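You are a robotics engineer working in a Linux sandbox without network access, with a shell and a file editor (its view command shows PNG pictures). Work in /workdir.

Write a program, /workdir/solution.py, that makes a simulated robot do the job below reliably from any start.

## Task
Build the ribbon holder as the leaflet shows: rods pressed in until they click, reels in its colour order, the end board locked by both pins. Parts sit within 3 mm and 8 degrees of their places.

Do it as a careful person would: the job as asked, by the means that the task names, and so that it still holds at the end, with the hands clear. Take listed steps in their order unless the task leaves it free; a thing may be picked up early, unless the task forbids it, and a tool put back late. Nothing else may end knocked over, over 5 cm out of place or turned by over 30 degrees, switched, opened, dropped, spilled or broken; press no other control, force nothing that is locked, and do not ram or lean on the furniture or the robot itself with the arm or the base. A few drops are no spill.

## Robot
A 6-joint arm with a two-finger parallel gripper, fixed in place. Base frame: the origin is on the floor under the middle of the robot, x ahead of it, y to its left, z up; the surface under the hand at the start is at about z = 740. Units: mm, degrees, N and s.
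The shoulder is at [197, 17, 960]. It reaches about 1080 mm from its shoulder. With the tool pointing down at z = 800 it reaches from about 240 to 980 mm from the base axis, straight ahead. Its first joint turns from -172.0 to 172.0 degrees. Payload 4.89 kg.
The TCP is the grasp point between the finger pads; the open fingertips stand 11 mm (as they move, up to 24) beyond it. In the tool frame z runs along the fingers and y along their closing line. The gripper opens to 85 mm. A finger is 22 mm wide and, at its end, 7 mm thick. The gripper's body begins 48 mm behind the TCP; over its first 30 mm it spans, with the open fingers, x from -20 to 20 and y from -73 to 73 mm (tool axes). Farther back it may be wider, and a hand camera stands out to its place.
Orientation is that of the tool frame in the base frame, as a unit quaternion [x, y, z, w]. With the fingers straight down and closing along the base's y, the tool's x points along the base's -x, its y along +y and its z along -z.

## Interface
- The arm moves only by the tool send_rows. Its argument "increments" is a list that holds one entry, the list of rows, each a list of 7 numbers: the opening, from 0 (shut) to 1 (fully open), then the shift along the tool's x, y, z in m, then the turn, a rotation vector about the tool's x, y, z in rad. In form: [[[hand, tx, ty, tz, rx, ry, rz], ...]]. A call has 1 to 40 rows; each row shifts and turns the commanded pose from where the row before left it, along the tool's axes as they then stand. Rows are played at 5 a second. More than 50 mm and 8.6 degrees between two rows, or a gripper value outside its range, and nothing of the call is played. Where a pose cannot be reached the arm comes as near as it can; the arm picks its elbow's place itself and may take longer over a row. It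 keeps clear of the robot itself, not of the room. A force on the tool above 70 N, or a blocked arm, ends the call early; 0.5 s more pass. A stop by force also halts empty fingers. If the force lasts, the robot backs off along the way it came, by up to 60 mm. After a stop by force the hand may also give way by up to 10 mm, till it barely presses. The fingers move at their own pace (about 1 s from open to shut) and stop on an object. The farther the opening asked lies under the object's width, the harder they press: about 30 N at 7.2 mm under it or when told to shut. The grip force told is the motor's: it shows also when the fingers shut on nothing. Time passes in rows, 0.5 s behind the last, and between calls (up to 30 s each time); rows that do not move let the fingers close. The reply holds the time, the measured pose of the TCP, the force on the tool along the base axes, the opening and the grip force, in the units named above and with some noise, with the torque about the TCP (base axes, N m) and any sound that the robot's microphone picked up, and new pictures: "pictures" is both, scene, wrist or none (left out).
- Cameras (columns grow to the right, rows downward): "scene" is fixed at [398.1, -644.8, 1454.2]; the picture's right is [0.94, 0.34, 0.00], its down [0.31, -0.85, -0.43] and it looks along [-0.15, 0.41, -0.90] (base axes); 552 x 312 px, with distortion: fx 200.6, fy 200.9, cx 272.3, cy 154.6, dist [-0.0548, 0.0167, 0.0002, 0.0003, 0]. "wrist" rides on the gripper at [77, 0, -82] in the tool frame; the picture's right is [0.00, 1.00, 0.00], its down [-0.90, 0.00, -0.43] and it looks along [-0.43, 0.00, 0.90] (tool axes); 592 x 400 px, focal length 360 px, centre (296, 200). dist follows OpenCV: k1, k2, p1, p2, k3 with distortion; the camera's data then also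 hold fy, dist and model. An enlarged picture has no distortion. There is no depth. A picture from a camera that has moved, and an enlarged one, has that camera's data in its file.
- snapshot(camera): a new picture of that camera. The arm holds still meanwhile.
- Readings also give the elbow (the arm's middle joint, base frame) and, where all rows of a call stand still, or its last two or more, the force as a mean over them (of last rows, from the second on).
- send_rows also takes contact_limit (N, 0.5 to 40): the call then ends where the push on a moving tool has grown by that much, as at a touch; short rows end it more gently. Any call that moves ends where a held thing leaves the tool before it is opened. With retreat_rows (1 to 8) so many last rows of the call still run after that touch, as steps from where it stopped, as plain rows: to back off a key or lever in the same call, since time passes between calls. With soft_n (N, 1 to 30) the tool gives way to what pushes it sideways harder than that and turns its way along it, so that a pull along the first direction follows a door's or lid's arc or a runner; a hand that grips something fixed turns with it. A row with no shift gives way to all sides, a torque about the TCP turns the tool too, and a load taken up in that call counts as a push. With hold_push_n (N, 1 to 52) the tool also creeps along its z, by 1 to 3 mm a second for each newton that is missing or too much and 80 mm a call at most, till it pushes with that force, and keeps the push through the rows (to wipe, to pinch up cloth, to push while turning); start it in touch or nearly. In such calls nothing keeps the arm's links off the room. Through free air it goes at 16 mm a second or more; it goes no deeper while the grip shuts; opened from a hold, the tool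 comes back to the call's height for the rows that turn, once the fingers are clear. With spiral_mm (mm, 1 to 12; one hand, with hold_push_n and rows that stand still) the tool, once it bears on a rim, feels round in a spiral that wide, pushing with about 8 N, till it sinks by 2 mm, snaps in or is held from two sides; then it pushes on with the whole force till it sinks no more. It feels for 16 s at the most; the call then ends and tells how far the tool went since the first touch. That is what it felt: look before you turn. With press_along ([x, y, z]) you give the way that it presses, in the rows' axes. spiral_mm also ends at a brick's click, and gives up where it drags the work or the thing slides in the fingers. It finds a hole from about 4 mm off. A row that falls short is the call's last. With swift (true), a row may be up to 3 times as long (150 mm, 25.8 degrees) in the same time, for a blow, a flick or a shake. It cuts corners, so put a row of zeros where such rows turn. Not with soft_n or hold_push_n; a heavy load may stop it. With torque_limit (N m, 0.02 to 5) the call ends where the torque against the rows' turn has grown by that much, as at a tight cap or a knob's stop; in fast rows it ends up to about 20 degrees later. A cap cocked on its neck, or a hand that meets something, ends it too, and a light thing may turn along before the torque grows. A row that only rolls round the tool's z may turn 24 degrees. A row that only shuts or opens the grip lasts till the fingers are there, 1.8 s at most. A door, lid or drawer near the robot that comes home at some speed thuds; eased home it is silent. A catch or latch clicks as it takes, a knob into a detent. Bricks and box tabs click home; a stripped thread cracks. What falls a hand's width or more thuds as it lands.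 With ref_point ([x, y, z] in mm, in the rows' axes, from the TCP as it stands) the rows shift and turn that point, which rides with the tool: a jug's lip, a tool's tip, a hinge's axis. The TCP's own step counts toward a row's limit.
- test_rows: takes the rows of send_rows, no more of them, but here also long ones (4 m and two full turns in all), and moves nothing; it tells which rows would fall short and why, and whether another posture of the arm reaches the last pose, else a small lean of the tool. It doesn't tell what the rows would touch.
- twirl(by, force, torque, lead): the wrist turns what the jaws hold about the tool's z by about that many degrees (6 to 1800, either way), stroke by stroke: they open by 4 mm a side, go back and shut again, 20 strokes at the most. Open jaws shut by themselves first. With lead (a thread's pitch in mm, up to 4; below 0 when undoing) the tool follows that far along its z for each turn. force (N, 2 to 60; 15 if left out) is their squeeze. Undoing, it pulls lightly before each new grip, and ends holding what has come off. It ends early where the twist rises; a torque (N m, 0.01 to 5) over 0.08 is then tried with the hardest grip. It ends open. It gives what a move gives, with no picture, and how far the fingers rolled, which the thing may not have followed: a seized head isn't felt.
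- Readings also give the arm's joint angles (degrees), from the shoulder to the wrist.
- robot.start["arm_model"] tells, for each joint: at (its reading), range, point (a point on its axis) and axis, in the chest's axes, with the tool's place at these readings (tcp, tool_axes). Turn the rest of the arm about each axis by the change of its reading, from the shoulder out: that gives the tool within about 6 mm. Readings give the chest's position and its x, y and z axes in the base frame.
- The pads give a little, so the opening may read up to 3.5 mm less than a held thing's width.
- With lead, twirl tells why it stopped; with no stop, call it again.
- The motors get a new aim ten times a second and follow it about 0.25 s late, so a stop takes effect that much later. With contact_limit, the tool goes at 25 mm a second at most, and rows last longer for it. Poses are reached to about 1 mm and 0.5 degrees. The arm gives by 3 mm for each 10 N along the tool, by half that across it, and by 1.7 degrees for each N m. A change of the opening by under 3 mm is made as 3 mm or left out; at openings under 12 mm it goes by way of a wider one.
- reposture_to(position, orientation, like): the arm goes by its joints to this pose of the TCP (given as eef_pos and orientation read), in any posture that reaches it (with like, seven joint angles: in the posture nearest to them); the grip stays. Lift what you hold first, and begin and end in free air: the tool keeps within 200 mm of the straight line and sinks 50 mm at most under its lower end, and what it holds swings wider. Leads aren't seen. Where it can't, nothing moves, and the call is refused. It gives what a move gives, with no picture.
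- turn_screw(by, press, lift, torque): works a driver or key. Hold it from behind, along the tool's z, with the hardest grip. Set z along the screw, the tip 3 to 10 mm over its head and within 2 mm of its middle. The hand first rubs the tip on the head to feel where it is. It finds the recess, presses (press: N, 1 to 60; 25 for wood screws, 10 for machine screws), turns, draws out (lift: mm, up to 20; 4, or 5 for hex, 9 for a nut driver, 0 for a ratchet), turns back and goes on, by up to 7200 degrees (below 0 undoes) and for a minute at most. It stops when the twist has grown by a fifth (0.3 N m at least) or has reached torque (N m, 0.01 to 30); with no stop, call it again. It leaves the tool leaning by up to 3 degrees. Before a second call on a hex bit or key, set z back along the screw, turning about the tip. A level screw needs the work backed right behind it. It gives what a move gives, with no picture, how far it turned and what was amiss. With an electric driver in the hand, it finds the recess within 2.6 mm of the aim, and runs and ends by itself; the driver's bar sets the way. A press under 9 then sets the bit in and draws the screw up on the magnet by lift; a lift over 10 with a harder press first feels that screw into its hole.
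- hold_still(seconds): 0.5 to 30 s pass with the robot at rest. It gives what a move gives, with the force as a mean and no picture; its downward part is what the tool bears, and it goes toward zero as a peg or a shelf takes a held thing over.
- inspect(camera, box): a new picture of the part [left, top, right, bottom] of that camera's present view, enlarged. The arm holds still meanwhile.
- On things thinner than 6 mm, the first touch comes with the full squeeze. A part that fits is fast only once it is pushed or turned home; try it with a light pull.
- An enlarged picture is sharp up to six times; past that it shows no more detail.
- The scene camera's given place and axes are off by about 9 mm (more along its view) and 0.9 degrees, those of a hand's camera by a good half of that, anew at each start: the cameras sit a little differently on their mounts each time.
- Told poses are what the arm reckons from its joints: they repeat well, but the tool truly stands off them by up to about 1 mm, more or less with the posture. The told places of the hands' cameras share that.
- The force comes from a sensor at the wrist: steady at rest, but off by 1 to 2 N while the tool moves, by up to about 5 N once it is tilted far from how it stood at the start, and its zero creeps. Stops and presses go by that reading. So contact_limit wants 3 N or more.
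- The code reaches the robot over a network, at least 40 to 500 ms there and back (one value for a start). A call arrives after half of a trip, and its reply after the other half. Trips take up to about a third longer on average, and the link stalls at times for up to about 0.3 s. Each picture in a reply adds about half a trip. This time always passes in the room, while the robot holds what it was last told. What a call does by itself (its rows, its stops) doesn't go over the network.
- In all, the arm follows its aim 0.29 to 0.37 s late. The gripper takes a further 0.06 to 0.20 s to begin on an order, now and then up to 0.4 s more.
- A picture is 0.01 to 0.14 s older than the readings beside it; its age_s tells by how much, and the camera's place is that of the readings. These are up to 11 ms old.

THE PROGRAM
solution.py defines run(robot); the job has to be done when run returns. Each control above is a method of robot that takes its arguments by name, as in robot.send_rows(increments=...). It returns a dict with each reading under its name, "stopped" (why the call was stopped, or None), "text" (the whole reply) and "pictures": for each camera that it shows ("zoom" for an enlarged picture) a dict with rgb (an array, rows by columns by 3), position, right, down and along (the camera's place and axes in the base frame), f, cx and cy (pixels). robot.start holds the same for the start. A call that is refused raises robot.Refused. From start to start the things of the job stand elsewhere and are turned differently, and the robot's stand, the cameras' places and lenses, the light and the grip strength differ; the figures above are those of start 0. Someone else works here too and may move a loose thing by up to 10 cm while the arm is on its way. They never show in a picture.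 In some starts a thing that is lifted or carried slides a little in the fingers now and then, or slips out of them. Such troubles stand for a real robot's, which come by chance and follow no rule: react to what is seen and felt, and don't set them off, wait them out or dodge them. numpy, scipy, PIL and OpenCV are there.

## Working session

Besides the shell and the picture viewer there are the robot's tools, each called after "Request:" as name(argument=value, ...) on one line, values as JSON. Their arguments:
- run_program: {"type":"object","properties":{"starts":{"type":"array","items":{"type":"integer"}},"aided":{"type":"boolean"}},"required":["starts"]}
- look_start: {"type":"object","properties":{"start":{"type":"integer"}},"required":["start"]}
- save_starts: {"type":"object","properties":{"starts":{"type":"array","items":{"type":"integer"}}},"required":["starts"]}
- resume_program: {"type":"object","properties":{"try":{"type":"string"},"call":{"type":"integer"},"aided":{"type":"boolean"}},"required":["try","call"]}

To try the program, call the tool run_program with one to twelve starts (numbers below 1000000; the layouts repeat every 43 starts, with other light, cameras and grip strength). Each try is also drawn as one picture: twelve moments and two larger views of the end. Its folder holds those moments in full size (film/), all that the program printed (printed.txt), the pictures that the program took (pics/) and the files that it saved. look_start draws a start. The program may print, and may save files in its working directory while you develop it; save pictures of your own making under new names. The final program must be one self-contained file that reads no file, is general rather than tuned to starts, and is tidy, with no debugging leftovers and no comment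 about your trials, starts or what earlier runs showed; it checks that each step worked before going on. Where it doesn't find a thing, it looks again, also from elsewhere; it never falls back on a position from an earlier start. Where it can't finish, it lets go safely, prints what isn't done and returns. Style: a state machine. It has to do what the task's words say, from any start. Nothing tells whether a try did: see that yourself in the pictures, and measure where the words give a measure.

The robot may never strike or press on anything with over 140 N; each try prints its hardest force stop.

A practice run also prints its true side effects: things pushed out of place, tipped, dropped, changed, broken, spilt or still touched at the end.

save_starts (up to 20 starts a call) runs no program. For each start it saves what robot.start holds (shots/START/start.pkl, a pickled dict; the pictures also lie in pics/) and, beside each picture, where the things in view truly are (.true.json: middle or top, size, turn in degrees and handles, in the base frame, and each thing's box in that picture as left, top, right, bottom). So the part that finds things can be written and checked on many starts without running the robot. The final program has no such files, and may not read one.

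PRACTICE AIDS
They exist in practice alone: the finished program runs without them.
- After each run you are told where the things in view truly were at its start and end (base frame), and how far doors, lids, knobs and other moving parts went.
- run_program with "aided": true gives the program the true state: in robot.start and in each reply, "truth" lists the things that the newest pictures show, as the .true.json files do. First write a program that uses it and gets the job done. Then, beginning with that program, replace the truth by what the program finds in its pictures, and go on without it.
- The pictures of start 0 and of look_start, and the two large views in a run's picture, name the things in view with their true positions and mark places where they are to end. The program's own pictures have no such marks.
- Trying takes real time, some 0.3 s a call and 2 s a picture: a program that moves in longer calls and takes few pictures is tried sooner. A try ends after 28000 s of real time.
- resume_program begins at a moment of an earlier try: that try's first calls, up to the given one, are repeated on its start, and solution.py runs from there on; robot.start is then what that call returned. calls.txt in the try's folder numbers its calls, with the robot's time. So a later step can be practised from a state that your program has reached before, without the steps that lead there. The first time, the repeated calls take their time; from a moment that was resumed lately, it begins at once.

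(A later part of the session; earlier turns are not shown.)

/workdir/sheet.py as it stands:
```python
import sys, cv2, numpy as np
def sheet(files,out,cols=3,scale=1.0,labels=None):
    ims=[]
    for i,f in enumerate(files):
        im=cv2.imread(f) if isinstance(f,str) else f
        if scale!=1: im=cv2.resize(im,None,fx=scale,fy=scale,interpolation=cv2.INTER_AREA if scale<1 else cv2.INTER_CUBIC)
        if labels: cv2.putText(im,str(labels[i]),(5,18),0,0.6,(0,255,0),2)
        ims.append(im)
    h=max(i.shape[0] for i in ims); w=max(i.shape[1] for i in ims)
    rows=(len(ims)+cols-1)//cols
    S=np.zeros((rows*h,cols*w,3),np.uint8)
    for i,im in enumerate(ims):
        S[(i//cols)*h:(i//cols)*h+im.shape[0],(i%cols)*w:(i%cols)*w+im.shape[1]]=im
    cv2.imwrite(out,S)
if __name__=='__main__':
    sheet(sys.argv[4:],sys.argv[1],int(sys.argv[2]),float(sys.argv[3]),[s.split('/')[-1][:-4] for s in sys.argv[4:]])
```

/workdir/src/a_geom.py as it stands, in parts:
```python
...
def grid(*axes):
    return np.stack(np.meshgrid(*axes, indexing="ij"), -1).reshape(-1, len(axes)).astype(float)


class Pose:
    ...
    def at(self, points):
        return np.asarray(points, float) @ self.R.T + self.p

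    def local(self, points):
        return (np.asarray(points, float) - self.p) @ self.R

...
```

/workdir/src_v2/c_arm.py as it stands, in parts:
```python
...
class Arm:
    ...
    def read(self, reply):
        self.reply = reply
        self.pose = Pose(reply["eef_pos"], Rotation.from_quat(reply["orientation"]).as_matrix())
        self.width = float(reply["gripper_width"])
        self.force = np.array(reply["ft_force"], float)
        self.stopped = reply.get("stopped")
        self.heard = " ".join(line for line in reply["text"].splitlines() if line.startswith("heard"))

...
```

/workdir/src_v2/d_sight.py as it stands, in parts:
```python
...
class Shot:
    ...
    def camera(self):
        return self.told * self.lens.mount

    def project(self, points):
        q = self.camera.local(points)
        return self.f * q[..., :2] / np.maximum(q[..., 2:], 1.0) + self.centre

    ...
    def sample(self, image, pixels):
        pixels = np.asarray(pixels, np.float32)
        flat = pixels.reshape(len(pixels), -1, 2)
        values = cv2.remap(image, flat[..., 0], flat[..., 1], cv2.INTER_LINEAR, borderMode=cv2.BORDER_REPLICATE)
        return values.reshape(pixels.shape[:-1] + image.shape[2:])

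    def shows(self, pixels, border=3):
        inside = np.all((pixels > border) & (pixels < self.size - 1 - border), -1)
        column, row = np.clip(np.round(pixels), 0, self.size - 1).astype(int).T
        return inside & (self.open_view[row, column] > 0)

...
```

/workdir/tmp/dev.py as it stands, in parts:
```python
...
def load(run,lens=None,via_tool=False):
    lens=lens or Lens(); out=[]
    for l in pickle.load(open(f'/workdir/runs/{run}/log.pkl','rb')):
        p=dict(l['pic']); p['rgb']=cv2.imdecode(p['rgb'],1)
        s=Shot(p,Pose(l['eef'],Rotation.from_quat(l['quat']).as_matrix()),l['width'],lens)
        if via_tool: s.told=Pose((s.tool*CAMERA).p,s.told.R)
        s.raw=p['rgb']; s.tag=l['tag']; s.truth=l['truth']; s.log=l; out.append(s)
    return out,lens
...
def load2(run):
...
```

```bash
cd /workdir && cat src/d_sight.py; cat tmp/tail.py tmp/drop.py
```

```text
# ---------------------------------------------------------------- pictures

class Lens:
    """What is learnt about the hand camera: how it really sits, and its colour cast."""

    def __init__(self):
        self.mount = Pose()
        self.balance = np.ones(3, np.float32)


class Shot:
    """One picture of the hand camera."""

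    def __init__(self, picture, tool, opening, lens):
        self.lens, self.tool, self.opening = lens, tool, opening
        U, _, V = np.linalg.svd(np.array([picture[name] for name in ("right", "down", "along")], float).T)
        self.told = Pose(tool.at(CAMERA.p), U @ V)
        self.f, self.centre = picture["f"], np.array([picture["cx"], picture["cy"]]) - 0.5
        self.rgb = cv2.GaussianBlur(np.asarray(picture["rgb"], np.float32), (0, 0), 0.8)
        self.size = np.array(self.rgb.shape[1::-1])
        self.colours = {}
        self.open_view = np.ones(self.rgb.shape[:2], np.uint8)
        for piece in finger_pieces(opening):
            hull = cv2.convexHull(np.clip(self.project(tool.at(loft(piece, (2, 2, 2)))), -5000, 5000).astype(np.int32))
            cv2.fillConvexPoly(self.open_view, hull, 0)
        self.open_view = cv2.erode(self.open_view, np.ones((5, 5), np.uint8))

    @property
    def camera(self):
        return self.told * self.lens.mount

    def project(self, points):
        q = self.camera.local(points)
        return self.f * q[..., :2] / np.maximum(q[..., 2:], 1.0) + self.centre

    def rays(self, pixels):
        flat = (np.asarray(pixels, float) - self.centre) / self.f
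        return np.concatenate([flat, np.ones_like(flat[..., :1])], -1) @ self.camera.R.T

    def on_level(self, pixels, z):
        rays, eye = self.rays(pixels), self.camera.p
        return eye + rays * (z - eye[2]) / np.minimum(rays[..., 2:], -1e-3)

    def scale(self, point):
        """Pixels to a millimetre at that point."""
        return self.f / max(self.camera.local(point)[2], 1.0)

    def sample(self, image, pixels):
        pixels = np.asarray(pixels, np.float32)
        flat = pixels.reshape(len(pixels), -1, 2)
        values = cv2.remap(image, flat[..., 0], flat[..., 1], cv2.INTER_LINEAR, borderMode=cv2.BORDER_REPLICATE)
        return values.reshape(pixels.shape[:-1] + image.shape[2:])

    def shows(self, pixels, border=3):
        inside = np.all((pixels > border) & (pixels < self.size - 1 - border), -1)
        column, row = np.clip(np.round(pixels), 0, self.size - 1).astype(int).T
        return inside & (self.open_view[row, column] > 0)

    def colour(self, name):
        """How much each pixel is of that colour, from 0 to 1."""
        if name not in self.colours:
            hue, saturation, value = cv2.split(cv2.cvtColor(self.rgb * self.lens.balance, cv2.COLOR_RGB2HSV))
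            self.colours[name] = likeness(name, hue, saturation, value).astype(np.float32)
        return self.colours[name]


def ramp(values, low, high):
    return np.clip((values - low) / (high - low), 0, 1)


# colour: middle hue, half range of the hue, least saturation
HUES = {"purple": (270, 22, 0.32), "orange": (18, 6.5, 0.66), "pink": (335, 13, 0.32), "red": (358, 10, 0.52),
        "yellow": (43, 7, 0.7), "green": (135, 35, 0.28), "blue": (224, 20, 0.35), "wood": (32, 12, 0.2),
        "glossy red": (0, 17, 0.22)}


def likeness(name, hue, saturation, value):
    if name == "white":
        return ramp(saturation, 0.34, 0.22) * ramp(value, 50, 90)
    if name == "bright white":
        return ramp(saturation, 0.17, 0.1) * ramp(value, 80, 110)
    if name == "pale wood":
        return 2.5 * np.log(value + 10) + 3 * likeness("wood", hue, saturation, value)
    middle, half, least = HUES[name]
    return (ramp(np.abs(wrap(hue - middle)), half + 3, half - 3) * ramp(saturation, least - 0.08, least + 0.08)
            * ramp(value, 14, 30))


# ---------------------------------------------------------------- fitting a shape to pictures

class Matches:
    """Points of a shape (in its own frame) and the picture lines that they should lie on."""

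    def __init__(self, shot, points, normals, targets, weights):
        self.shot, self.points, self.normals, self.targets, self.weights = shot, points, normals, targets, weights


def visible_edges(shot, shape, pose, others=(), count=180):
    """Evenly spread points of the edges that the shot shows: points, pixels, outward normals, is outline."""
    eye = pose.local(shot.camera.p)
    sight = unit(eye - shape.start)
    left, right = (shape.left * sight).sum(1), (shape.right * sight).sum(1)
    facing = np.minimum(left, right)
    outline = ((left * right <= 0) & (left != right)) | ((shape.style == RIM) & (facing > 0.25))
    chosen = np.flatnonzero(outline | ((shape.style == CREASE) & (facing > 0.15)))
    along = shot.project(pose.at(shape.end[chosen])) - shot.project(pose.at(shape.start[chosen]))
    lengths = np.minimum(np.linalg.norm(along, axis=1), 600) * np.where(shape.style[chosen] == RIM, 2.5, 1) + 1e-6
    ends = np.cumsum(lengths)
    marks = (np.arange(count) + 0.5) / count * ends[-1]
    k = np.searchsorted(ends, marks)
    edge, share = chosen[k], 1 - (ends[k] - marks) / lengths[k]
    points = shape.start[edge] + share[:, None] * (shape.end[edge] - shape.start[edge])
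    world = pose.at(points)
    pixels, normals = shot.project(world), unit(along[k][:, ::-1] * (1, -1))
    outward = shot.project(pose.at(points + 0.2 * unit(shape.outward[edge]))) - pixels
    normals *= np.where((outward * normals).sum(1) < 0, -1, 1)[:, None]
    depths = np.r_[1.5, 3, 5, np.arange(8, 110, 5.0)]
    to_eye = unit(shot.camera.p - world)[:, None] * depths[:, None]
    clear = distance_to([shape.at(pose), *others], world[:, None] + to_eye, 1.0).min(1) > -0.25
    backed = (shape.style[edge] == SMOOTH) & (shape.at(pose).distance(world[:, None] - to_eye[:, :8]).min(1) < -0.6)
    keep = clear & ~backed & shot.shows(pixels)
    return points[keep], pixels[keep], normals[keep], outline[edge][keep]


def find_edges(shot, colour, pixels, normals, outline, reach):
    """Offsets along the normals to the likeliest edges, and how plain each is (0 to 1)."""
    offsets = np.arange(-reach - 2.5, reach + 2.51, 0.5)
    lines = pixels[:, None] + normals[:, None] * offsets[:, None]
    rgb, member = shot.sample(shot.rgb, lines), shot.sample(shot.colour(colour), lines)
    slope = np.linalg.norm(rgb[:, 2:] - rgb[:, :-2], axis=2)[:, 3:-3] / np.sqrt(rgb[:, 4:-4].mean(2) / 128 + 0.1)
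    drop = np.clip(member[:, :-8] - member[:, 8:], -0.2, 1)
    fitting = np.where(outline[:, None], 0.25 + 0.75 * drop, 0.6)
    peak = (slope[:, 1:-1] >= slope[:, :-2]) & (slope[:, 1:-1] > slope[:, 2:])
    offsets = offsets[5:-5]
    score = np.minimum(slope, 40 + slope / 5)[:, 1:-1] * fitting[:, 1:-1] * np.exp(-0.5 * (offsets / reach) ** 2) * peak
    rows, k = np.arange(len(pixels)), score.argmax(1)
    a, b, c = slope[rows, k], slope[rows, k + 1], slope[rows, k + 2]
    found = offsets[k] + 0.25 * np.clip((a - c) / np.minimum(a - 2 * b + c, -1e-6), -1, 1)
    return found, ramp(b, 3, 9) * (score[rows, k] > 0) * np.clip(2 * fitting[rows, k + 1], 0.1, 1)


def match_edges(shot, shape, pose, others, reach):
    points, pixels, normals, outline = visible_edges(shot, shape, pose, others)
    if not len(points):
        return Matches(shot, points, normals, pixels, np.zeros(0))
    offsets, plain = find_edges(shot, shape.edge_colour, pixels, normals, outline, reach)
    return Matches(shot, points, normals, pixels + normals * offsets[:, None], plain * np.where(outline, 1, 0.5))


class Guess:
    """A pose with how far it may be off: shifts (mm) along and turns (degrees) about the axes of basis."""

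    def __init__(self, pose, shifts, turns, basis=np.eye(3)):
        self.pose, self.basis = pose, basis
        self.spread = np.r_[shifts, np.radians(turns)]


MOUNT_SPREAD = np.r_[7, 7, 7, np.radians([0.8, 0.8, 0.8])]


def improve(pose, guess, matches, slack, lens=None):
    """One robust least squares step on the pose and, with lens, on the camera's mount."""
    size = 6 if lens is None else 12
    off = np.r_[(pose.p - guess.pose.p) @ guess.basis, rotvec_of(pose.R @ guess.pose.R.T) @ guess.basis]
    spread = guess.spread
    if lens is not None:
        off, spread = np.r_[off, lens.mount.p, rotvec_of(lens.mount.R)], np.r_[spread, MOUNT_SPREAD]
    H, g = np.diag(1 / spread ** 2), off / spread ** 2
    for m in matches:
        camera, world = m.shot.camera, pose.at(m.points)
        q = camera.local(world)
        miss = ((m.shot.project(world) - m.targets) * m.normals).sum(1)
        pull = m.shot.f / q[:, 2:] * np.c_[m.normals, -(m.normals * q[:, :2]).sum(1) / q[:, 2]]
        in_room = pull @ camera.R.T
        J = np.c_[in_room @ guess.basis, np.cross(world - pose.p, in_room) @ guess.basis, -pull, np.cross(pull, q)][:, :size]
        weights = m.weights / (1 + (miss / slack) ** 2) / slack ** 2 * min(1.0, 60.0 / max(len(miss), 1))
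        H, g = H + (J.T * weights) @ J, g + (J.T * weights) @ miss
    step = -np.linalg.solve(H, g)
    if lens is not None:
        lens.mount = lens.mount * Pose(step[6:9], turn(step[9:]))
    return Pose(pose.p + guess.basis @ step[:3], turn(guess.basis @ step[3:6]) @ pose.R)


def fit_edges(shots, shape, guess, reaches, others=(), start=None, lens=None):
    """Draws the shape's edges on to those in the shots, searching less far each round."""
    pose = guess.pose if start is None else start
    for reach in reaches:
        matches = [match_edges(shot, shape, pose, others, reach) for shot in shots]
        for slack in (reach / 2, reach / 4, reach / 5):
            pose = improve(pose, guess, matches, max(slack, 0.4), lens)
    return pose


def support(shot, shape, pose, others=(), within=1.3):
    """The share of the shape's visible outline that the shot bears out, and the share that is in view."""
    _, pixels, normals, outline = visible_edges(shot, shape, pose, others)
    if outline.sum() < 8:
        return 0.0, 0.0
    offsets, plain = find_edges(shot, shape.edge_colour, pixels[outline], normals[outline], outline[outline], 2.5)
    return float(np.mean(plain * (np.abs(offsets) < within))), len(pixels) / 180.0


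# ---------------------------------------------------------------- finding the holder

def dark_spots(shot, level):
    """Places on a level where the picture shows a dark spot of a pin hole's size on white."""
    grey = shot.rgb.mean(2)
    width = int(18 * shot.f / (shot.camera.p[2] - level)) | 1
    around = cv2.morphologyEx(grey, cv2.MORPH_CLOSE, cv2.getStructuringElement(cv2.MORPH_ELLIPSE, (width, width)))
    _, _, stats, middles = cv2.connectedComponentsWithStats(((grey < 0.55 * around) & (around > 80)).astype(np.uint8))
    ring = 11 * np.c_[np.cos(np.arange(12) * np.pi / 6), np.sin(np.arange(12) * np.pi / 6), np.zeros(12)]
    spots = []
    for (_, _, w, h, area), middle in zip(stats[1:], middles[1:]):
        spot = shot.on_level(middle, level)
        across = 12 * shot.scale(spot)
        if 0.5 * across < max(w, h) < 1.5 * across and area > 0.45 * w * h:
            if shot.sample(shot.colour("white"), shot.project(spot + ring)).mean() > 0.7:
                spots.append(spot)
    return spots


def find_holder(shot):
    """The holder's pose from its two pin holes and its white plate, or None."""
    spots = dark_spots(shot, TABLE_Z + PLATE_TOP)
    inside = grid(np.arange(70, 150, 10), np.arange(-48, 49, 12), [PLATE_TOP])
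    outside = np.r_[grid(np.arange(90, 150, 10), (-96, 96), [0]), grid([170], np.arange(-60, 61, 15), [0])]
    best, best_support = None, 0.55
    for a in spots:
        for b in spots:
            if abs(np.linalg.norm(a - b) - 2 * PIN_Y) > 9:
                continue
            R = rot_z(heading(a - b) - 90)
            pose = Pose((a + b) / 2 - R @ (PIN_X, 0, PLATE_TOP), R)
            white = [shot.sample(shot.colour("white"), shot.project(pose.at(points))).mean() for points in (inside, outside)]
            if white[0] > 0.75 and white[1] < 0.5:
                pose = fit_edges([shot], HOLDER, Guess(pose, (8, 8, 8), (0.5, 0.5, 4)), (6, 4, 3, 2))
                share, _ = support(shot, HOLDER, pose)
                if share > best_support:
                    best, best_support = pose, share
    return best


def reel_bearing(picture, centre):
    """The heading, from the arm's base, at which the room camera sees most purple and pink, or None."""
    rgb = cv2.GaussianBlur(np.asarray(picture["rgb"], np.float32), (0, 0), 0.8)
    hue, saturation, value = cv2.split(cv2.cvtColor(rgb, cv2.COLOR_RGB2HSV))
    rows, columns = np.nonzero((hue > 250) & (hue < 340) & (saturation > 0.3) & (value > 50))
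    rays = (np.outer((columns - picture["cx"]) / picture["f"], picture["right"])
            + np.outer((rows - picture["cy"]) / picture["f"], picture["down"]) + picture["along"])
    rays = rays[rays[:, 2] < -0.1]
    points = picture["position"] + rays * (TABLE_Z + 40 - picture["position"][2]) / rays[:, 2:] - centre
    points = points[np.hypot(points[:, 0], points[:, 1]) < 1100]
    return float(np.median(heading(points.T))) if len(points) > 5 else None


def white_balance(shots, holder):
    """Gains that make the holder's plate grey."""
    plate = holder.at(grid(np.arange(40, 150, 10), np.arange(-48, 49, 12), [PLATE_TOP]))
    seen = np.concatenate([shot.sample(shot.rgb, shot.project(plate))[shot.shows(shot.project(plate))] for shot in shots])
    seen = seen[np.argsort(seen.max(1))[:len(seen) // 2]]
    return np.median(seen.mean(1, keepdims=True) / seen, axis=0).astype(np.float32)


# ---- development only
import pickle, time, re
np.set_printoptions(suppress=True, linewidth=200, precision=1)
_LOG = []; _out = open('trace.txt', 'w')
def say(*a):
    print(*a, file=_out, flush=True)
_run = run
def run(robot):
    job = Job(robot); now = {'state': ''}
    def traced(name):
        f = getattr(Job, name)
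        def g(self):
            now['state'] = name; t0 = time.process_time()
            say(f"[{self.arm.reply['time_s']:.0f}s c{calls[0]}] {name} {self.step.name if self.step else ''}")
            try:
                return f(self)
            except Exception as e:
                say('   EXC', type(e).__name__, self.arm.stopped, self.arm.heard); raise
        g.__name__ = name
        setattr(Job, name, g)
    calls = [0]
    for n in ('send_rows', 'test_rows', 'snapshot', 'inspect', 'hold_still'):
        def wrapped(f=getattr(robot, n), n=n, **k):
            calls[0] += 1
            r = f(**k)
            if n == 'send_rows' and (r.get('stopped') or 'heard' in r['text'] or 'contact_limit' in k or 'hold_push_n' in k):
                H = job.room.holder if job.room else Pose()
                say('     rows', len(k['increments'][0]), 'lim', k.get('contact_limit'), 'tcp', H.local(r['eef_pos']), 'off', None if job.held is None or job.mounting is None else job.site.local((Pose(r['eef_pos'], Rotation.from_quat(r['orientation']).as_matrix()) * job.held).p) - job.mounting.p, 'F', np.array(r['ft_force']) @ H.R, 'w', r['gripper_width'], (r.get('stopped') or '')[:70], [l for l in r['text'].splitlines() if l.startswith(('heard', 'spiral', 'felt'))])
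            if n == 'test_rows' and r.get('would fall short'):
                say('     refused', str(r.get('would fall short'))[:150], 'of', len(k['increments'][0]))
            return r
        setattr(robot, n, wrapped)
    import inspect as _i
    for name, f in list(vars(Job).items()):
        if callable(f) and len(_i.signature(f).parameters) == 1 and name not in ('run', 'shot', 'hand', 'grasps', '__init__', 'off_place', 'release', 'search_from', 'still_there'):
            traced(name)
    _shot = Job.shot
    def shot(self):
        r = self.arm.reply; p = dict(r['pictures']['wrist']); p['rgb'] = cv2.imencode('.png', p['rgb'])[1]
        room = self.room
        _LOG.append(dict(tag=now['state'], step=self.step.name if self.step else '', pic=p, eef=r['eef_pos'], quat=r['orientation'], width=r['gripper_width'], truth=r.get('truth'), call=calls[0],
                         mount=(self.lens.mount.p, self.lens.mount.R), balance=self.lens.balance, held=None if self.held is None else (self.held.p, self.held.R),
                         holder=room and (room.holder.p, room.holder.R), things=room and [(t.shape.kind, t.shape.colour, t.pose.p, t.pose.R, t in room.mounted) for t in room.loose + room.mounted]))
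        return _shot(self)
    Job.shot = shot
    def truth_near(p, kind):
        ts = [t for t in job.arm.reply.get('truth') or [] if kind in t['name'].split() and 'rest' not in t['name'] and 'cradle' not in t['name']]
        if not ts: return ''
        t = min(ts, key=lambda t: np.linalg.norm(np.array(t['centre']) - p))
        return f"true-est {(np.array(t['centre']) - p) @ job.room.holder.R} tilt {t['tilt']}"
    _confirm = Room.confirm
    def confirm(self, thing, shot):
        b = thing.pose; ok = _confirm(self, thing, shot)
        say('     confirm', ok, thing.shape.kind, self.holder.local(thing.pose.p), 'moved', np.round(b.gap(thing.pose), 1), 'axis', (thing.pose.R[:, 0] @ self.holder.R * 57.3), truth_near(thing.pose.p, thing.shape.kind))
        return ok
    Room.confirm = confirm
    _discover = Room.discover
    def discover(self, shape, shots):
        t = _discover(self, shape, shots)
        say('     discover', shape.kind, shape.colour, t and (self.holder.local(t.pose.p), len(t.shots), (t.pose.R[:, 0] @ self.holder.R * 57.3)))
        return t
    Room.discover = discover
    _nr = Room.note_rest
    def nr(self, board, shots):
        _nr(self, board, shots)
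        say('     rest', self.rest and (self.holder.local(self.rest.p), round(wrap(heading(self.rest.R[:, 0]) - heading(self.holder.R[:, 0])))), [(self.rest.local(t.pose.p), len(t.shots)) for t in self.loose if t.shape is ROD])
    Room.note_rest = nr
    _measure = Job.measure
    def measure(self, shot):
        b = self.held; r = _measure(self, shot)
        say('     measure', np.round(r, 2), 'shift', self.held.p - b.p, 'turn', np.degrees(rotvec_of(self.held.R @ b.R.T)), 'holder', self.room.holder.local(self.site.at((100, 0, 30))) - (100, 0, 30), 'w', self.arm.width, truth_near((shot.tool * self.held).p, self.thing.shape.kind))
        return r
    Job.measure = measure
    _sp = Room.stands_proud
    def sp(self, step, shot):
        r = _sp(self, step, shot)
        say('     proud', r if r is None else round(r, 1), truth_near(self.holder.at(step.place.p), step.shape.kind))
        return r
    Room.stands_proud = sp
    try:
        job.run()
    finally:
        pickle.dump(_LOG, open('log.pkl', 'wb'))
        say('cpu', time.process_time())

# ---- development only: drops parts on purpose
_ONLY, _DROPS = ONLY_, DROPS_
_QUICK = QUICK_
_rng = np.random.default_rng()
_count, _want = {}, {}
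_next = Job.next_step
def next_step(self):
    for s in self.steps:
        if not any(w in s.name.split() for w in _ONLY):
            s.done = True
    return _next(self)
Job.next_step = next_step
_finish = Job.finish
def finish(self):
    if self.step is not None and self.held is None and not self.step.done:
        say('   NOTE gave up', self.step.name); print('gave up', self.step.name)
        self.step.done = True
        return self.next_step
    return _finish(self)
Job.finish = finish
if _QUICK:
    MOST_TRIES = 5
    _search = Job.search
    def search(self):
        self.step.sweeps = 2
        if not self.step.views:
            return self.finish
        if len(self.step.views) == 3 and not getattr(self.step, 'seen', 0):
            self.step.seen = 1
            for spot, distance, yaw in self.step.views[1:]:
                self.look_at(spot, distance, yaw + np.array([0, -40, 40, -90, 90, 180]))
        return _search(self)
    Job.search = search
_go = Job.go
def go(self, goal, pictures="none"):
    name = self.step.name if self.step else ''
    if name not in _want:
        n = max([n for w, n in _DROPS.items() if w in name.split()] + [0])
        _want[name] = int(n) + (_rng.random() < n % 1)
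    if self.held is None or pictures != "wrist" or _count.get(name, 0) >= _want[name]:
        return _go(self, goal, pictures)
    poses = self.route(goal)
    if poses is None:
        raise NoWay()
    _count[name] = _count.get(name, 0) + 1
    arm = self.arm
    k = int(_rng.integers(0, max(len(poses) - 2, 1)))
    if k > 30:
        arm.glide(poses[:k - 20]); poses = poses[k - 20:]; k = 20
    batch = poses[:k + 4]
    rows = arm.rows(batch)
    for row in rows[0][k:]:
        row[0] = min(1.0, (arm.width + 25) / 85)
    arm.read(arm.robot.send_rows(increments=rows, pictures="none"))
    arm.aim, arm.held_width = arm.pose, None
    say('   NOTE DROP', name, 'row', k, 'of', len(poses), self.room.holder.local((arm.pose * self.held).p), arm.heard)
    raise Slipped()
Job.go = go
```

```bash
cd /workdir && ls; ls shots | head -50 | tr '\n' ' '; ls shots/1/pics; python3 -c "
import json
d=json.load(open('shots/1/pics/000_scene.true.json'))
print(type(d)); 
for t in (d if isinstance(d,list) else d.get('things',d)): print(t)
" | cut -c1-260; cat tmp/ds.py; cat tmp/dev.py | head -80
```

```text
__pycache__
build.sh
devlib.py
mkdrop.sh
odd.py
pics
runs
sheet.py
shots
solution.py
src
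src_v1
src_v2
start0
tmp
0 1 10 11 12 13 14 15 16 17 18 19 2 20 21 22 23 24 25 26 27 28 29 3 30 31 32 33 34 35 36 37 38 39 4 40 41 42 5 6 7 8 9 000_scene.json
000_scene.png
000_scene.true.json
000_wrist.json
000_wrist.png
000_wrist.true.json
<class 'dict'>
{'name': 'locking pin', 'centre': [197.0, -558.0, 761.0], 'size': [18.0, 18.0, 43.0], 'yaw': 110.0, 'tilt': 0, 'foot_top_z': [740.0, 783.0], 'box': [227, 219, 235, 228]}
{'name': 'locking pin', 'centre': [96.0, -615.0, 761.0], 'size': [18.0, 18.0, 43.0], 'yaw': -163.0, 'tilt': 0, 'foot_top_z': [740.0, 783.0], 'box': [250, 258, 257, 266]}
{'name': 'end board', 'centre': [114.0, -348.0, 791.0], 'size': [12.0, 156.0, 72.0], 'yaw': 165.0, 'tilt': 0, 'foot_top_z': [755.0, 827.0], 'box': [103, 255, 179, 274]}
{'name': 'red ribbon reel', 'centre': [734.0, -447.0, 776.0], 'size': [54.0, 54.0, 25.0], 'yaw': 70.0, 'tilt': 90, 'foot_top_z': [749.0, 803.0], 'box': [201, 93, 215, 106]}
{'name': 'yellow ribbon reel', 'centre': [654.0, -339.0, 776.0], 'size': [54.0, 54.0, 25.0], 'yaw': 70.0, 'tilt': 90, 'foot_top_z': [749.0, 803.0], 'box': [171, 107, 187, 121]}
{'name': 'green ribbon reel', 'centre': [793.0, -461.0, 776.0], 'size': [54.0, 54.0, 25.0], 'yaw': 70.0, 'tilt': 90, 'foot_top_z': [749.0, 803.0], 'box': [205, 84, 218, 98]}
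{'name': 'blue ribbon reel', 'centre': [724.0, -355.0, 776.0], 'size': [54.0, 54.0, 25.0], 'yaw': 70.0, 'tilt': 90, 'foot_top_z': [749.0, 803.0], 'box': [178, 95, 193, 110]}
{'name': 'purple ribbon reel', 'centre': [615.0, -421.0, 776.0], 'size': [54.0, 54.0, 34.0], 'yaw': 70.0, 'tilt': 90, 'foot_top_z': [749.0, 803.0], 'box': [190, 111, 206, 127]}
{'name': 'orange ribbon reel', 'centre': [794.0, -371.0, 776.0], 'size': [54.0, 54.0, 34.0], 'yaw': 70.0, 'tilt': 90, 'foot_top_z': [749.0, 803.0], 'box': [184, 85, 199, 100]}
{'name': 'pink ribbon reel', 'centre': [676.0, -435.0, 776.0], 'size': [54.0, 54.0, 34.0], 'yaw': 70.0, 'tilt': 90, 'foot_top_z': [749.0, 803.0], 'box': [195, 101, 210, 116]}
{'name': 'holder rod', 'centre': [223.0, -320.0, 771.0], 'size': [12.0, 12.0, 137.0], 'yaw': -17.0, 'tilt': 90, 'foot_top_z': [765.0, 777.0], 'box': [130, 198, 160, 249]}
{'name': 'holder rod', 'centre': [210.0, -371.0, 771.0], 'size': [12.0, 12.0, 137.0], 'yaw': -17.0, 'tilt': 90, 'foot_top_z': [765.0, 777.0], 'box': [148, 201, 176, 253]}
{'name': 'reel cradle', 'centre': [714.0, -398.0, 748.0], 'size': [240.0, 160.0, 17.0], 'yaw': 167.0, 'tilt': 0, 'foot_top_z': [740.0, 757.0], 'box': [169, 90, 222, 130]}
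{'name': 'ribbon holder leaflet', 'centre': [535.0, -762.0, 873.0], 'size': [420.0, 193.0, 265.0], 'yaw': -176.0, 'tilt': 0, 'foot_top_z': [740.0, 1005.0], 'box': [255, 39, 337, 184]}
{'name': 'rod rest', 'centre': [184.0, -366.0, 755.0], 'size': [200.0, 176.0, 31.0], 'yaw': 165.0, 'tilt': 0, 'foot_top_z': [740.0, 771.0], 'box': [111, 198, 208, 286]}
# cases: for each run and step with a search, the shots of that search and the truth of the loose part
exec(open('/workdir/tmp/dev.py').read())
def true_name(step): 
    a,b=step.split(); return {'rod':'holder rod','pin':'locking pin','board':'end board'}.get(b) or a+' ribbon reel'
def cases(runs):
    out=[]
    for run in runs:
        S=load2(run); i=0
        while i<len(S):
            if S[i].tag=='search' and S[i-1].tag!='search':
                j=i
                while j<len(S) and S[j].tag in('search','locate','approach') and S[j].step==S[i].step: j+=1
                shots=S[i:j]; name=true_name(S[i].step); shape=step_shape(S[i].step)
                known=[p.p for sh,p,m in S[i].things if sh is shape]
                ts={tuple(t['centre']):t for s in shots for t in s.truth or [] if t['name']==name and all(np.linalg.norm(np.array(t['centre'])-k)>12 for k in known)}
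                out.append(dict(run=run,step=S[i].step,shape=shape,shots=shots,truth=list(ts.values()),all=S))
                i=j
            else: i+=1
    return out
def runs_of(*ps): return [d.split('/')[-1] for p in ps for d in sorted(glob.glob(f'/workdir/runs/{p}*'))]
import sys,pickle,time,glob,json; sys.path.insert(0,'/workdir')
src=''.join(open(f).read() for f in sorted(glob.glob('/workdir/src/[a-y]_*.py')))
exec(compile(src,'all','exec'))
from sheet import sheet
def load(run,lens=None,via_tool=False):
    lens=lens or Lens(); out=[]
    for l in pickle.load(open(f'/workdir/runs/{run}/log.pkl','rb')):
        p=dict(l['pic']); p['rgb']=cv2.imdecode(p['rgb'],1)
        s=Shot(p,Pose(l['eef'],Rotation.from_quat(l['quat']).as_matrix()),l['width'],lens)
        if via_tool: s.told=Pose((s.tool*CAMERA).p,s.told.R)
        s.raw=p['rgb']; s.tag=l['tag']; s.truth=l['truth']; s.log=l; out.append(s)
    return out,lens
def draw(s,items,im=None):
    im=s.raw[...,::-1].copy() if im is None else im
    for shape,pose,*col in items:
        _,px,_,ol=visible_edges(s,shape,pose)
        for p,o in zip(px,ol): cv2.circle(im,tuple((p*4).round().astype(int).tolist()),3,col[0] if col else (0,255,0) if o else (255,255,0),-1,cv2.LINE_AA,2)
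    return im
RUNS=[0,2,4,6,8,9,11,14,22,28,29,36]
import os
def calibrated(n):
    sh,lens=load(f'010_start{n}')
    f=f'/workdir/tmp/cal{n}.pkl'
    if os.path.exists(f):
        a,b,c,d=pickle.load(open(f,'rb')); lens.mount=Pose(a,b); H=Pose(c,d)
    else:
        H=[h for h in (find_holder(s) for s in sh if s.tag=='find') if h is not None][0]
        H.p[2]=740
        H=fit_edges([s for s in sh if s.tag in('cal','work')],HOLDER,Guess(H,(15,15,4),(.1,.1,3)),(16,12,9,6,4,3,2,2),lens=lens)
        pickle.dump((lens.mount.p,lens.mount.R,H.p,H.R),open(f,'wb'))
    things={}
    for s in sh:
        for t in s.truth or []: things[t['name'],tuple(t['centre'])]=t
    return sh,lens,H,list(things.values())
WID=dict((c,w) for c,w,_,_ in REELS)
SH={c:reel_shape(c,w) for c,w in WID.items()}
def true_item(t):
    n=t['name']; c=np.array(t['centre'],float)
    if 'ribbon reel' in n: return SH[n.split()[0]],Pose(c,rot_z(t['yaw']+98))
    if n=='locking pin': return PIN,Pose(c,rot_y(-90))
    if n=='holder rod': return ROD,Pose(c,rot_z(t['yaw']+180))
    if n=='end board': return BOARD,Pose(c,rot_z(t['yaw']))
    return None,None
def crop(s,items,centre,half=55,Z=4,count=120):
    c=s.project(centre).round().astype(int); x0,y0=np.clip(c-half,0,s.size-2*half)
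    im=cv2.resize(s.raw[y0:y0+2*half,x0:x0+2*half,::-1],None,fx=Z,fy=Z,interpolation=cv2.INTER_CUBIC)
    for shape,pose in items:
        _,px,nr,ol=visible_edges(s,shape,pose,count=count)
        for p,o in zip(px,ol): cv2.circle(im,tuple((((p-(x0,y0))+0.5)*Z-0.5).round().astype(int).tolist()),1,(0,255,0) if o else (255,255,0),-1)
    return im
def load2(run):
    out=[]
    for l in pickle.load(open(f'/workdir/runs/{run}/log.pkl','rb')):
        p=dict(l['pic']); p['rgb']=cv2.imdecode(p['rgb'],1)
        out.append((l,p))
    lens=Lens(); lens.mount=Pose(*out[-1][0]['mount']); lens.balance=out[-1][0]['balance']
    shots=[]
    for l,p in out:
        s=Shot(p,Pose(l['eef'],Rotation.from_quat(l['quat']).as_matrix()),l['width'],lens)
        s.raw=p['rgb']; s.tag=l['tag']; s.step=l['step']; s.truth=l['truth']; s.log=l
        s.held=l['held'] and Pose(*l['held']); s.H=l['holder'] and Pose(*l['holder'])
        s.things=[(shape_of(k,c),Pose(p_,R),m) for k,c,p_,R,m in l['things'] or []]
        shots.append(s)
    return shots
def shape_of(kind,colour=None):
    return {'rod':ROD,'pin':PIN,'board':BOARD}.get(kind) or SH[colour]
def step_shape(name):
    return shape_of(name.split()[1],name.split()[0])
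def draw2(s,items,Z=1.5):
    im=cv2.resize(s.raw[...,::-1],None,fx=Z,fy=Z,interpolation=cv2.INTER_CUBIC)
    for shape,pose,*col in items:
        _,px,nr,ol=visible_edges(s,shape,pose)
        for p,o in zip(px,ol): cv2.circle(im,tuple((((p+0.5)*Z-0.5)*4).round().astype(int).tolist()),4,col[0] if col else (0,255,0) if o else (255,255,0),-1,cv2.LINE_AA,2)
    return im
np.set_printoptions(suppress=True,linewidth=170,precision=1)
```

```bash
cd /workdir && cat > tmp/lay.py <<'E'
import json,glob,numpy as np
import collections
names=collections.Counter()
for n in range(43):
    ts={}
    for f in glob.glob(f'shots/{n}/pics/*.true.json'):
        d=json.load(open(f))
        for t in (d if isinstance(d,list) else d.get('things',d)): ts[t['name'],tuple(t['centre'])]=t
    for t in ts.values(): names[t['name']]+=1
    if n==0: print(json.load(open(f)).keys())
print(names)
E
python3 tmp/lay.py; ls runs | tail -30 | tr '\n' ' '; ls runs/022_start20 2>/dev/null; cat odd.py tmp/drops.py
```

```text
dict_keys(['time_s', 'things'])
Counter({'locking pin': 86, 'holder rod': 86, 'red ribbon reel': 43, 'yellow ribbon reel': 43, 'blue ribbon reel': 43, 'purple ribbon reel': 43, 'orange ribbon reel': 43, 'pink ribbon reel': 43, 'end board': 42, 'green ribbon reel': 42, 'rod rest': 25, 'reel cradle': 12, 'ribbon holder leaflet': 10, 'pom-pom packet': 7})
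022_start18 022_start19 022_start20 022_start21 022_start22 022_start23 022_start24 022_start25 022_start26 022_start27 023_start10 023_start28 023_start29 023_start31 023_start34 023_start35 023_start36 023_start37 024_start10 024_start28 024_start29 024_start30 024_start31 024_start32 024_start33 024_start34 024_start38 024_start39 024_start40 024_start41 calls.txt
film
film.png
log.pkl
pics
printed.txt
solution.py
trace.txt
import sys,re,glob
import numpy as np
def nums(s): return [float(x) for x in re.findall(r'-?\d+\.?\d*(?:e-?\d+)?',s)]
for d in sorted(sum((glob.glob(f'/workdir/runs/{a}*') for a in sys.argv[1:]),[]),key=lambda d:(d.split('/')[-1][:3],int(d.split('start')[-1]))):
    try: L=open(d+'/trace.txt').read().splitlines()
    except FileNotFoundError: continue
    print('==',d.split('/')[-1], L[-1][:12], L[-2][:30]); state=''
    for l in L:
        if l.startswith('['):
            state=l
            if re.search(r'\] (search|back_off|put_down|press|after_\w+|shove|upend\w*) ',l): print('  ',l)
        elif 'confirm False' in l or 'EXC' in l or 'proud None' in l or ('discover' in l and (l.strip().endswith('None') and 'survey' in state or not 'survey' in state and not l.strip().endswith('None'))) or 'thud' in l or 'NOTE' in l: print('  ',state[:40],'|',l.strip()[:170])
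        elif 'measure' in l:
            n=nums(l.split('measure')[1])
            te=nums(l.split('true-est')[1])[:3] if 'true-est' in l else [0]
            if n[0]<0.5 or max(map(abs,n[1:4]))>3 or max(map(abs,n[4:7]))>3 or max(map(abs,te))>2.6: print('  ',state[:40],'|',l.strip()[:170])
        elif 'confirm True' in l and 'true-est' in l and 'approach' in state:
            te=nums(l.split('true-est')[1])[:3]
            if max(map(abs,te))>2.5: print('  ',state[:40],'|',l.strip()[:170])
import sys,re,glob
for d in sorted(sum((glob.glob(f'/workdir/runs/{a}*') for a in sys.argv[1:]),[])):
    L=open(d+'/trace.txt').read().splitlines(); cur=None; out=[]
    for l in L:
        m=re.match(r'\[(\d+)s c(\d+)\] (\w+) (.*)',l)
        if 'NOTE DROP' in l:
            if cur: out.append(cur)
            cur=[l.split('DROP ')[1].split(' row')[0],[]]
        elif cur:
            if m and m[4].strip()!=cur[0]: out.append(cur); cur=None
            elif m and m[3] not in('next_step','after_slip','let_go') : cur[1].append(m[3][:4])
            elif 'gave up' in l: cur[1].append('GAVE-UP')
            elif 'confirm False' in l: cur[1].append('cF')
            elif 'discover' in l: cur[1].append('-' if l.strip().endswith('None') else '+')
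            elif 'EXC' in l and 'Slipped None' not in l: cur[1].append(l.split()[1])
    if cur: out.append(cur)
    for n,s in out: print(d.split('/')[-1],n,':',' '.join(s)[:210])
```

```bash
cd /workdir && cat > tmp/lay.py <<'E'
exec(open('/workdir/tmp/dev.py').read())
ims=[]
for d in sorted(glob.glob('/workdir/runs/022*'))+sorted(glob.glob('/workdir/runs/024*'))[:8]:
    run=d.split('/')[-1]
    S=load2(run); H=[s.H for s in S if s.H][-1]
    ts={}
    for s in S[:14]:
        for t in s.truth or []:
            if t['name'] in('rod rest','reel cradle','ribbon holder leaflet','pom-pom packet','locking pin') or 'holder' not in t['name'] and 'reel' not in t['name'] and 'board' not in t['name']: ts[t['name'],tuple(t['centre'])]=t
    print(run,'base',H.local((197,17,740))[:2].round(),' '.join(f"{t['name'].split()[-1]}{H.local(t['centre'])[:2].round().astype(int).tolist()}" for t in ts.values()))
    # plan view
    g=grid(np.arange(-450,650,3),np.arange(400,-400,-3),[0]); pts=H.at(g)
    acc=[]
    for s in S:
        if s.tag in('seek_holder','survey','calibrate'):
            px=s.project(pts); ok=s.shows(px)&(s.camera.local(pts)[:,2]>10)
            v=s.sample(s.rgb,px.reshape(367,-1,2)).reshape(-1,3); v[~ok]=np.nan; acc.append(v)
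    im=np.nan_to_num(np.nanmedian(acc,0)).reshape(367,-1,3).transpose(1,0,2)
    ims.append(im[...,::-1].astype(np.uint8))
rows=[np.hstack(ims[i:i+4]) for i in range(0,16,4)]
cv2.imwrite('/workdir/tmp/plan.png',np.vstack(rows))
E
OMP_NUM_THREADS=1 python3 tmp/lay.py 2>&1 | grep -v Warn
```

```text
  im=np.nan_to_num(np.nanmedian(acc,0)).reshape(367,-1,3).transpose(1,0,2)
022_start10 base [ 444. -547.] pin[97, 117] pin[361, 7] rest[400, -37] packet[652, -87] cradle[-162, -89] leaflet[50, 324]
022_start17 base [ 484. -224.] pin[329, 160] pin[319, 37] rest[309, -22] cradle[-216, -89] leaflet[-2, 261] packet[655, -75]
022_start18 base [ 399. -495.] pin[197, 18] pin[369, 82] rest[392, 27] leaflet[183, 291] cradle[-154, 54] packet[654, -84]
022_start19 base [ 254. -591.] pin[192, 56] pin[336, -28] cradle[-175, -69] rest[359, -83] leaflet[196, 257] packet[654, -77]
022_start20 base [ 580. -230.] pin[336, 108] pin[290, -17] rest[286, -76] cradle[-184, -101] leaflet[-1, 305] packet[653, -82]
022_start21 base [ 301. -592.] pin[213, 90] pin[377, 86] leaflet[50, 235] cradle[-224, -30] rest[398, 31] packet[654, -80]
022_start22 base [ 531. -228.] pin[176, 126] pin[276, -50] rest[286, -109] cradle[-207, -98] leaflet[23, 316] packet[653, -80]
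022_start23 base [ 305. -540.] pin[318, 34] pin[364, 14] rest[352, -44] cradle[-174, -9] leaflet[7, 271] packet[654, -76]
022_start24 base [ 535. -225.] pin[237, 76] pin[324, 199] rest[412, -75] leaflet[10, 246] cradle[-199, 26] packet[656, -77]
022_start25 base [ 304. -492.] pin[171, 125] pin[290, 86] cradle[-210, -110] rest[319, -98] leaflet[71, 308] packet[654, -79]
022_start26 base [ 534. -226.] pin[289, 205] pin[364, 44] rest[387, -11] leaflet[37, 237] cradle[-213, -30] packet[655, -77]
022_start27 base [ 305. -540.] pin[182, 127] pin[333, 62] rest[336, -84] cradle[-195, -91] leaflet[104, 302] packet[654, -76]
024_start10 base [ 445. -546.] pin[97, 117] pin[361, 7] rest[401, -36] packet[652, -86] cradle[-162, -89] leaflet[50, 324]
024_start28 base [ 582. -228.] pin[189, 34] pin[384, 75] rest[391, 17] leaflet[149, 318] cradle[-222, 33] packet[654, -80]
024_start29 base [ 480. -230.] pin[188, 77] pin[302, 119] cradle[-174, -15] rest[342, -110] leaflet[130, 274] packet[653, -83]
024_start30 base [ 249. -493.] pin[222, 85] pin[386, 176] cradle[-197, -2] leaflet[46, 274] rest[378, -39] packet[653, -83]
024_start31 base [ 352. -492.] pin[250, -18] pin[360, 126] rest[400, -69] cradle[-186, -1] leaflet[6, 289] packet[654, -80]
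024_start32 base [ 306. -538.] pin[213, 52] pin[393, 94] cradle[-199, -117] leaflet[-28, 293] rest[407, 36] packet[654, -73]
024_start33 base [ 251. -542.] pin[284, 7] pin[327, 91] cradle[-224, -83] leaflet[95, 292] rest[347, -51] packet[654, -81]
024_start34 base [ 400. -493.] pin[254, -71] pin[417, 59] leaflet[42, 289] cradle[-218, -92] rest[414, 0] packet[653, -82]
```

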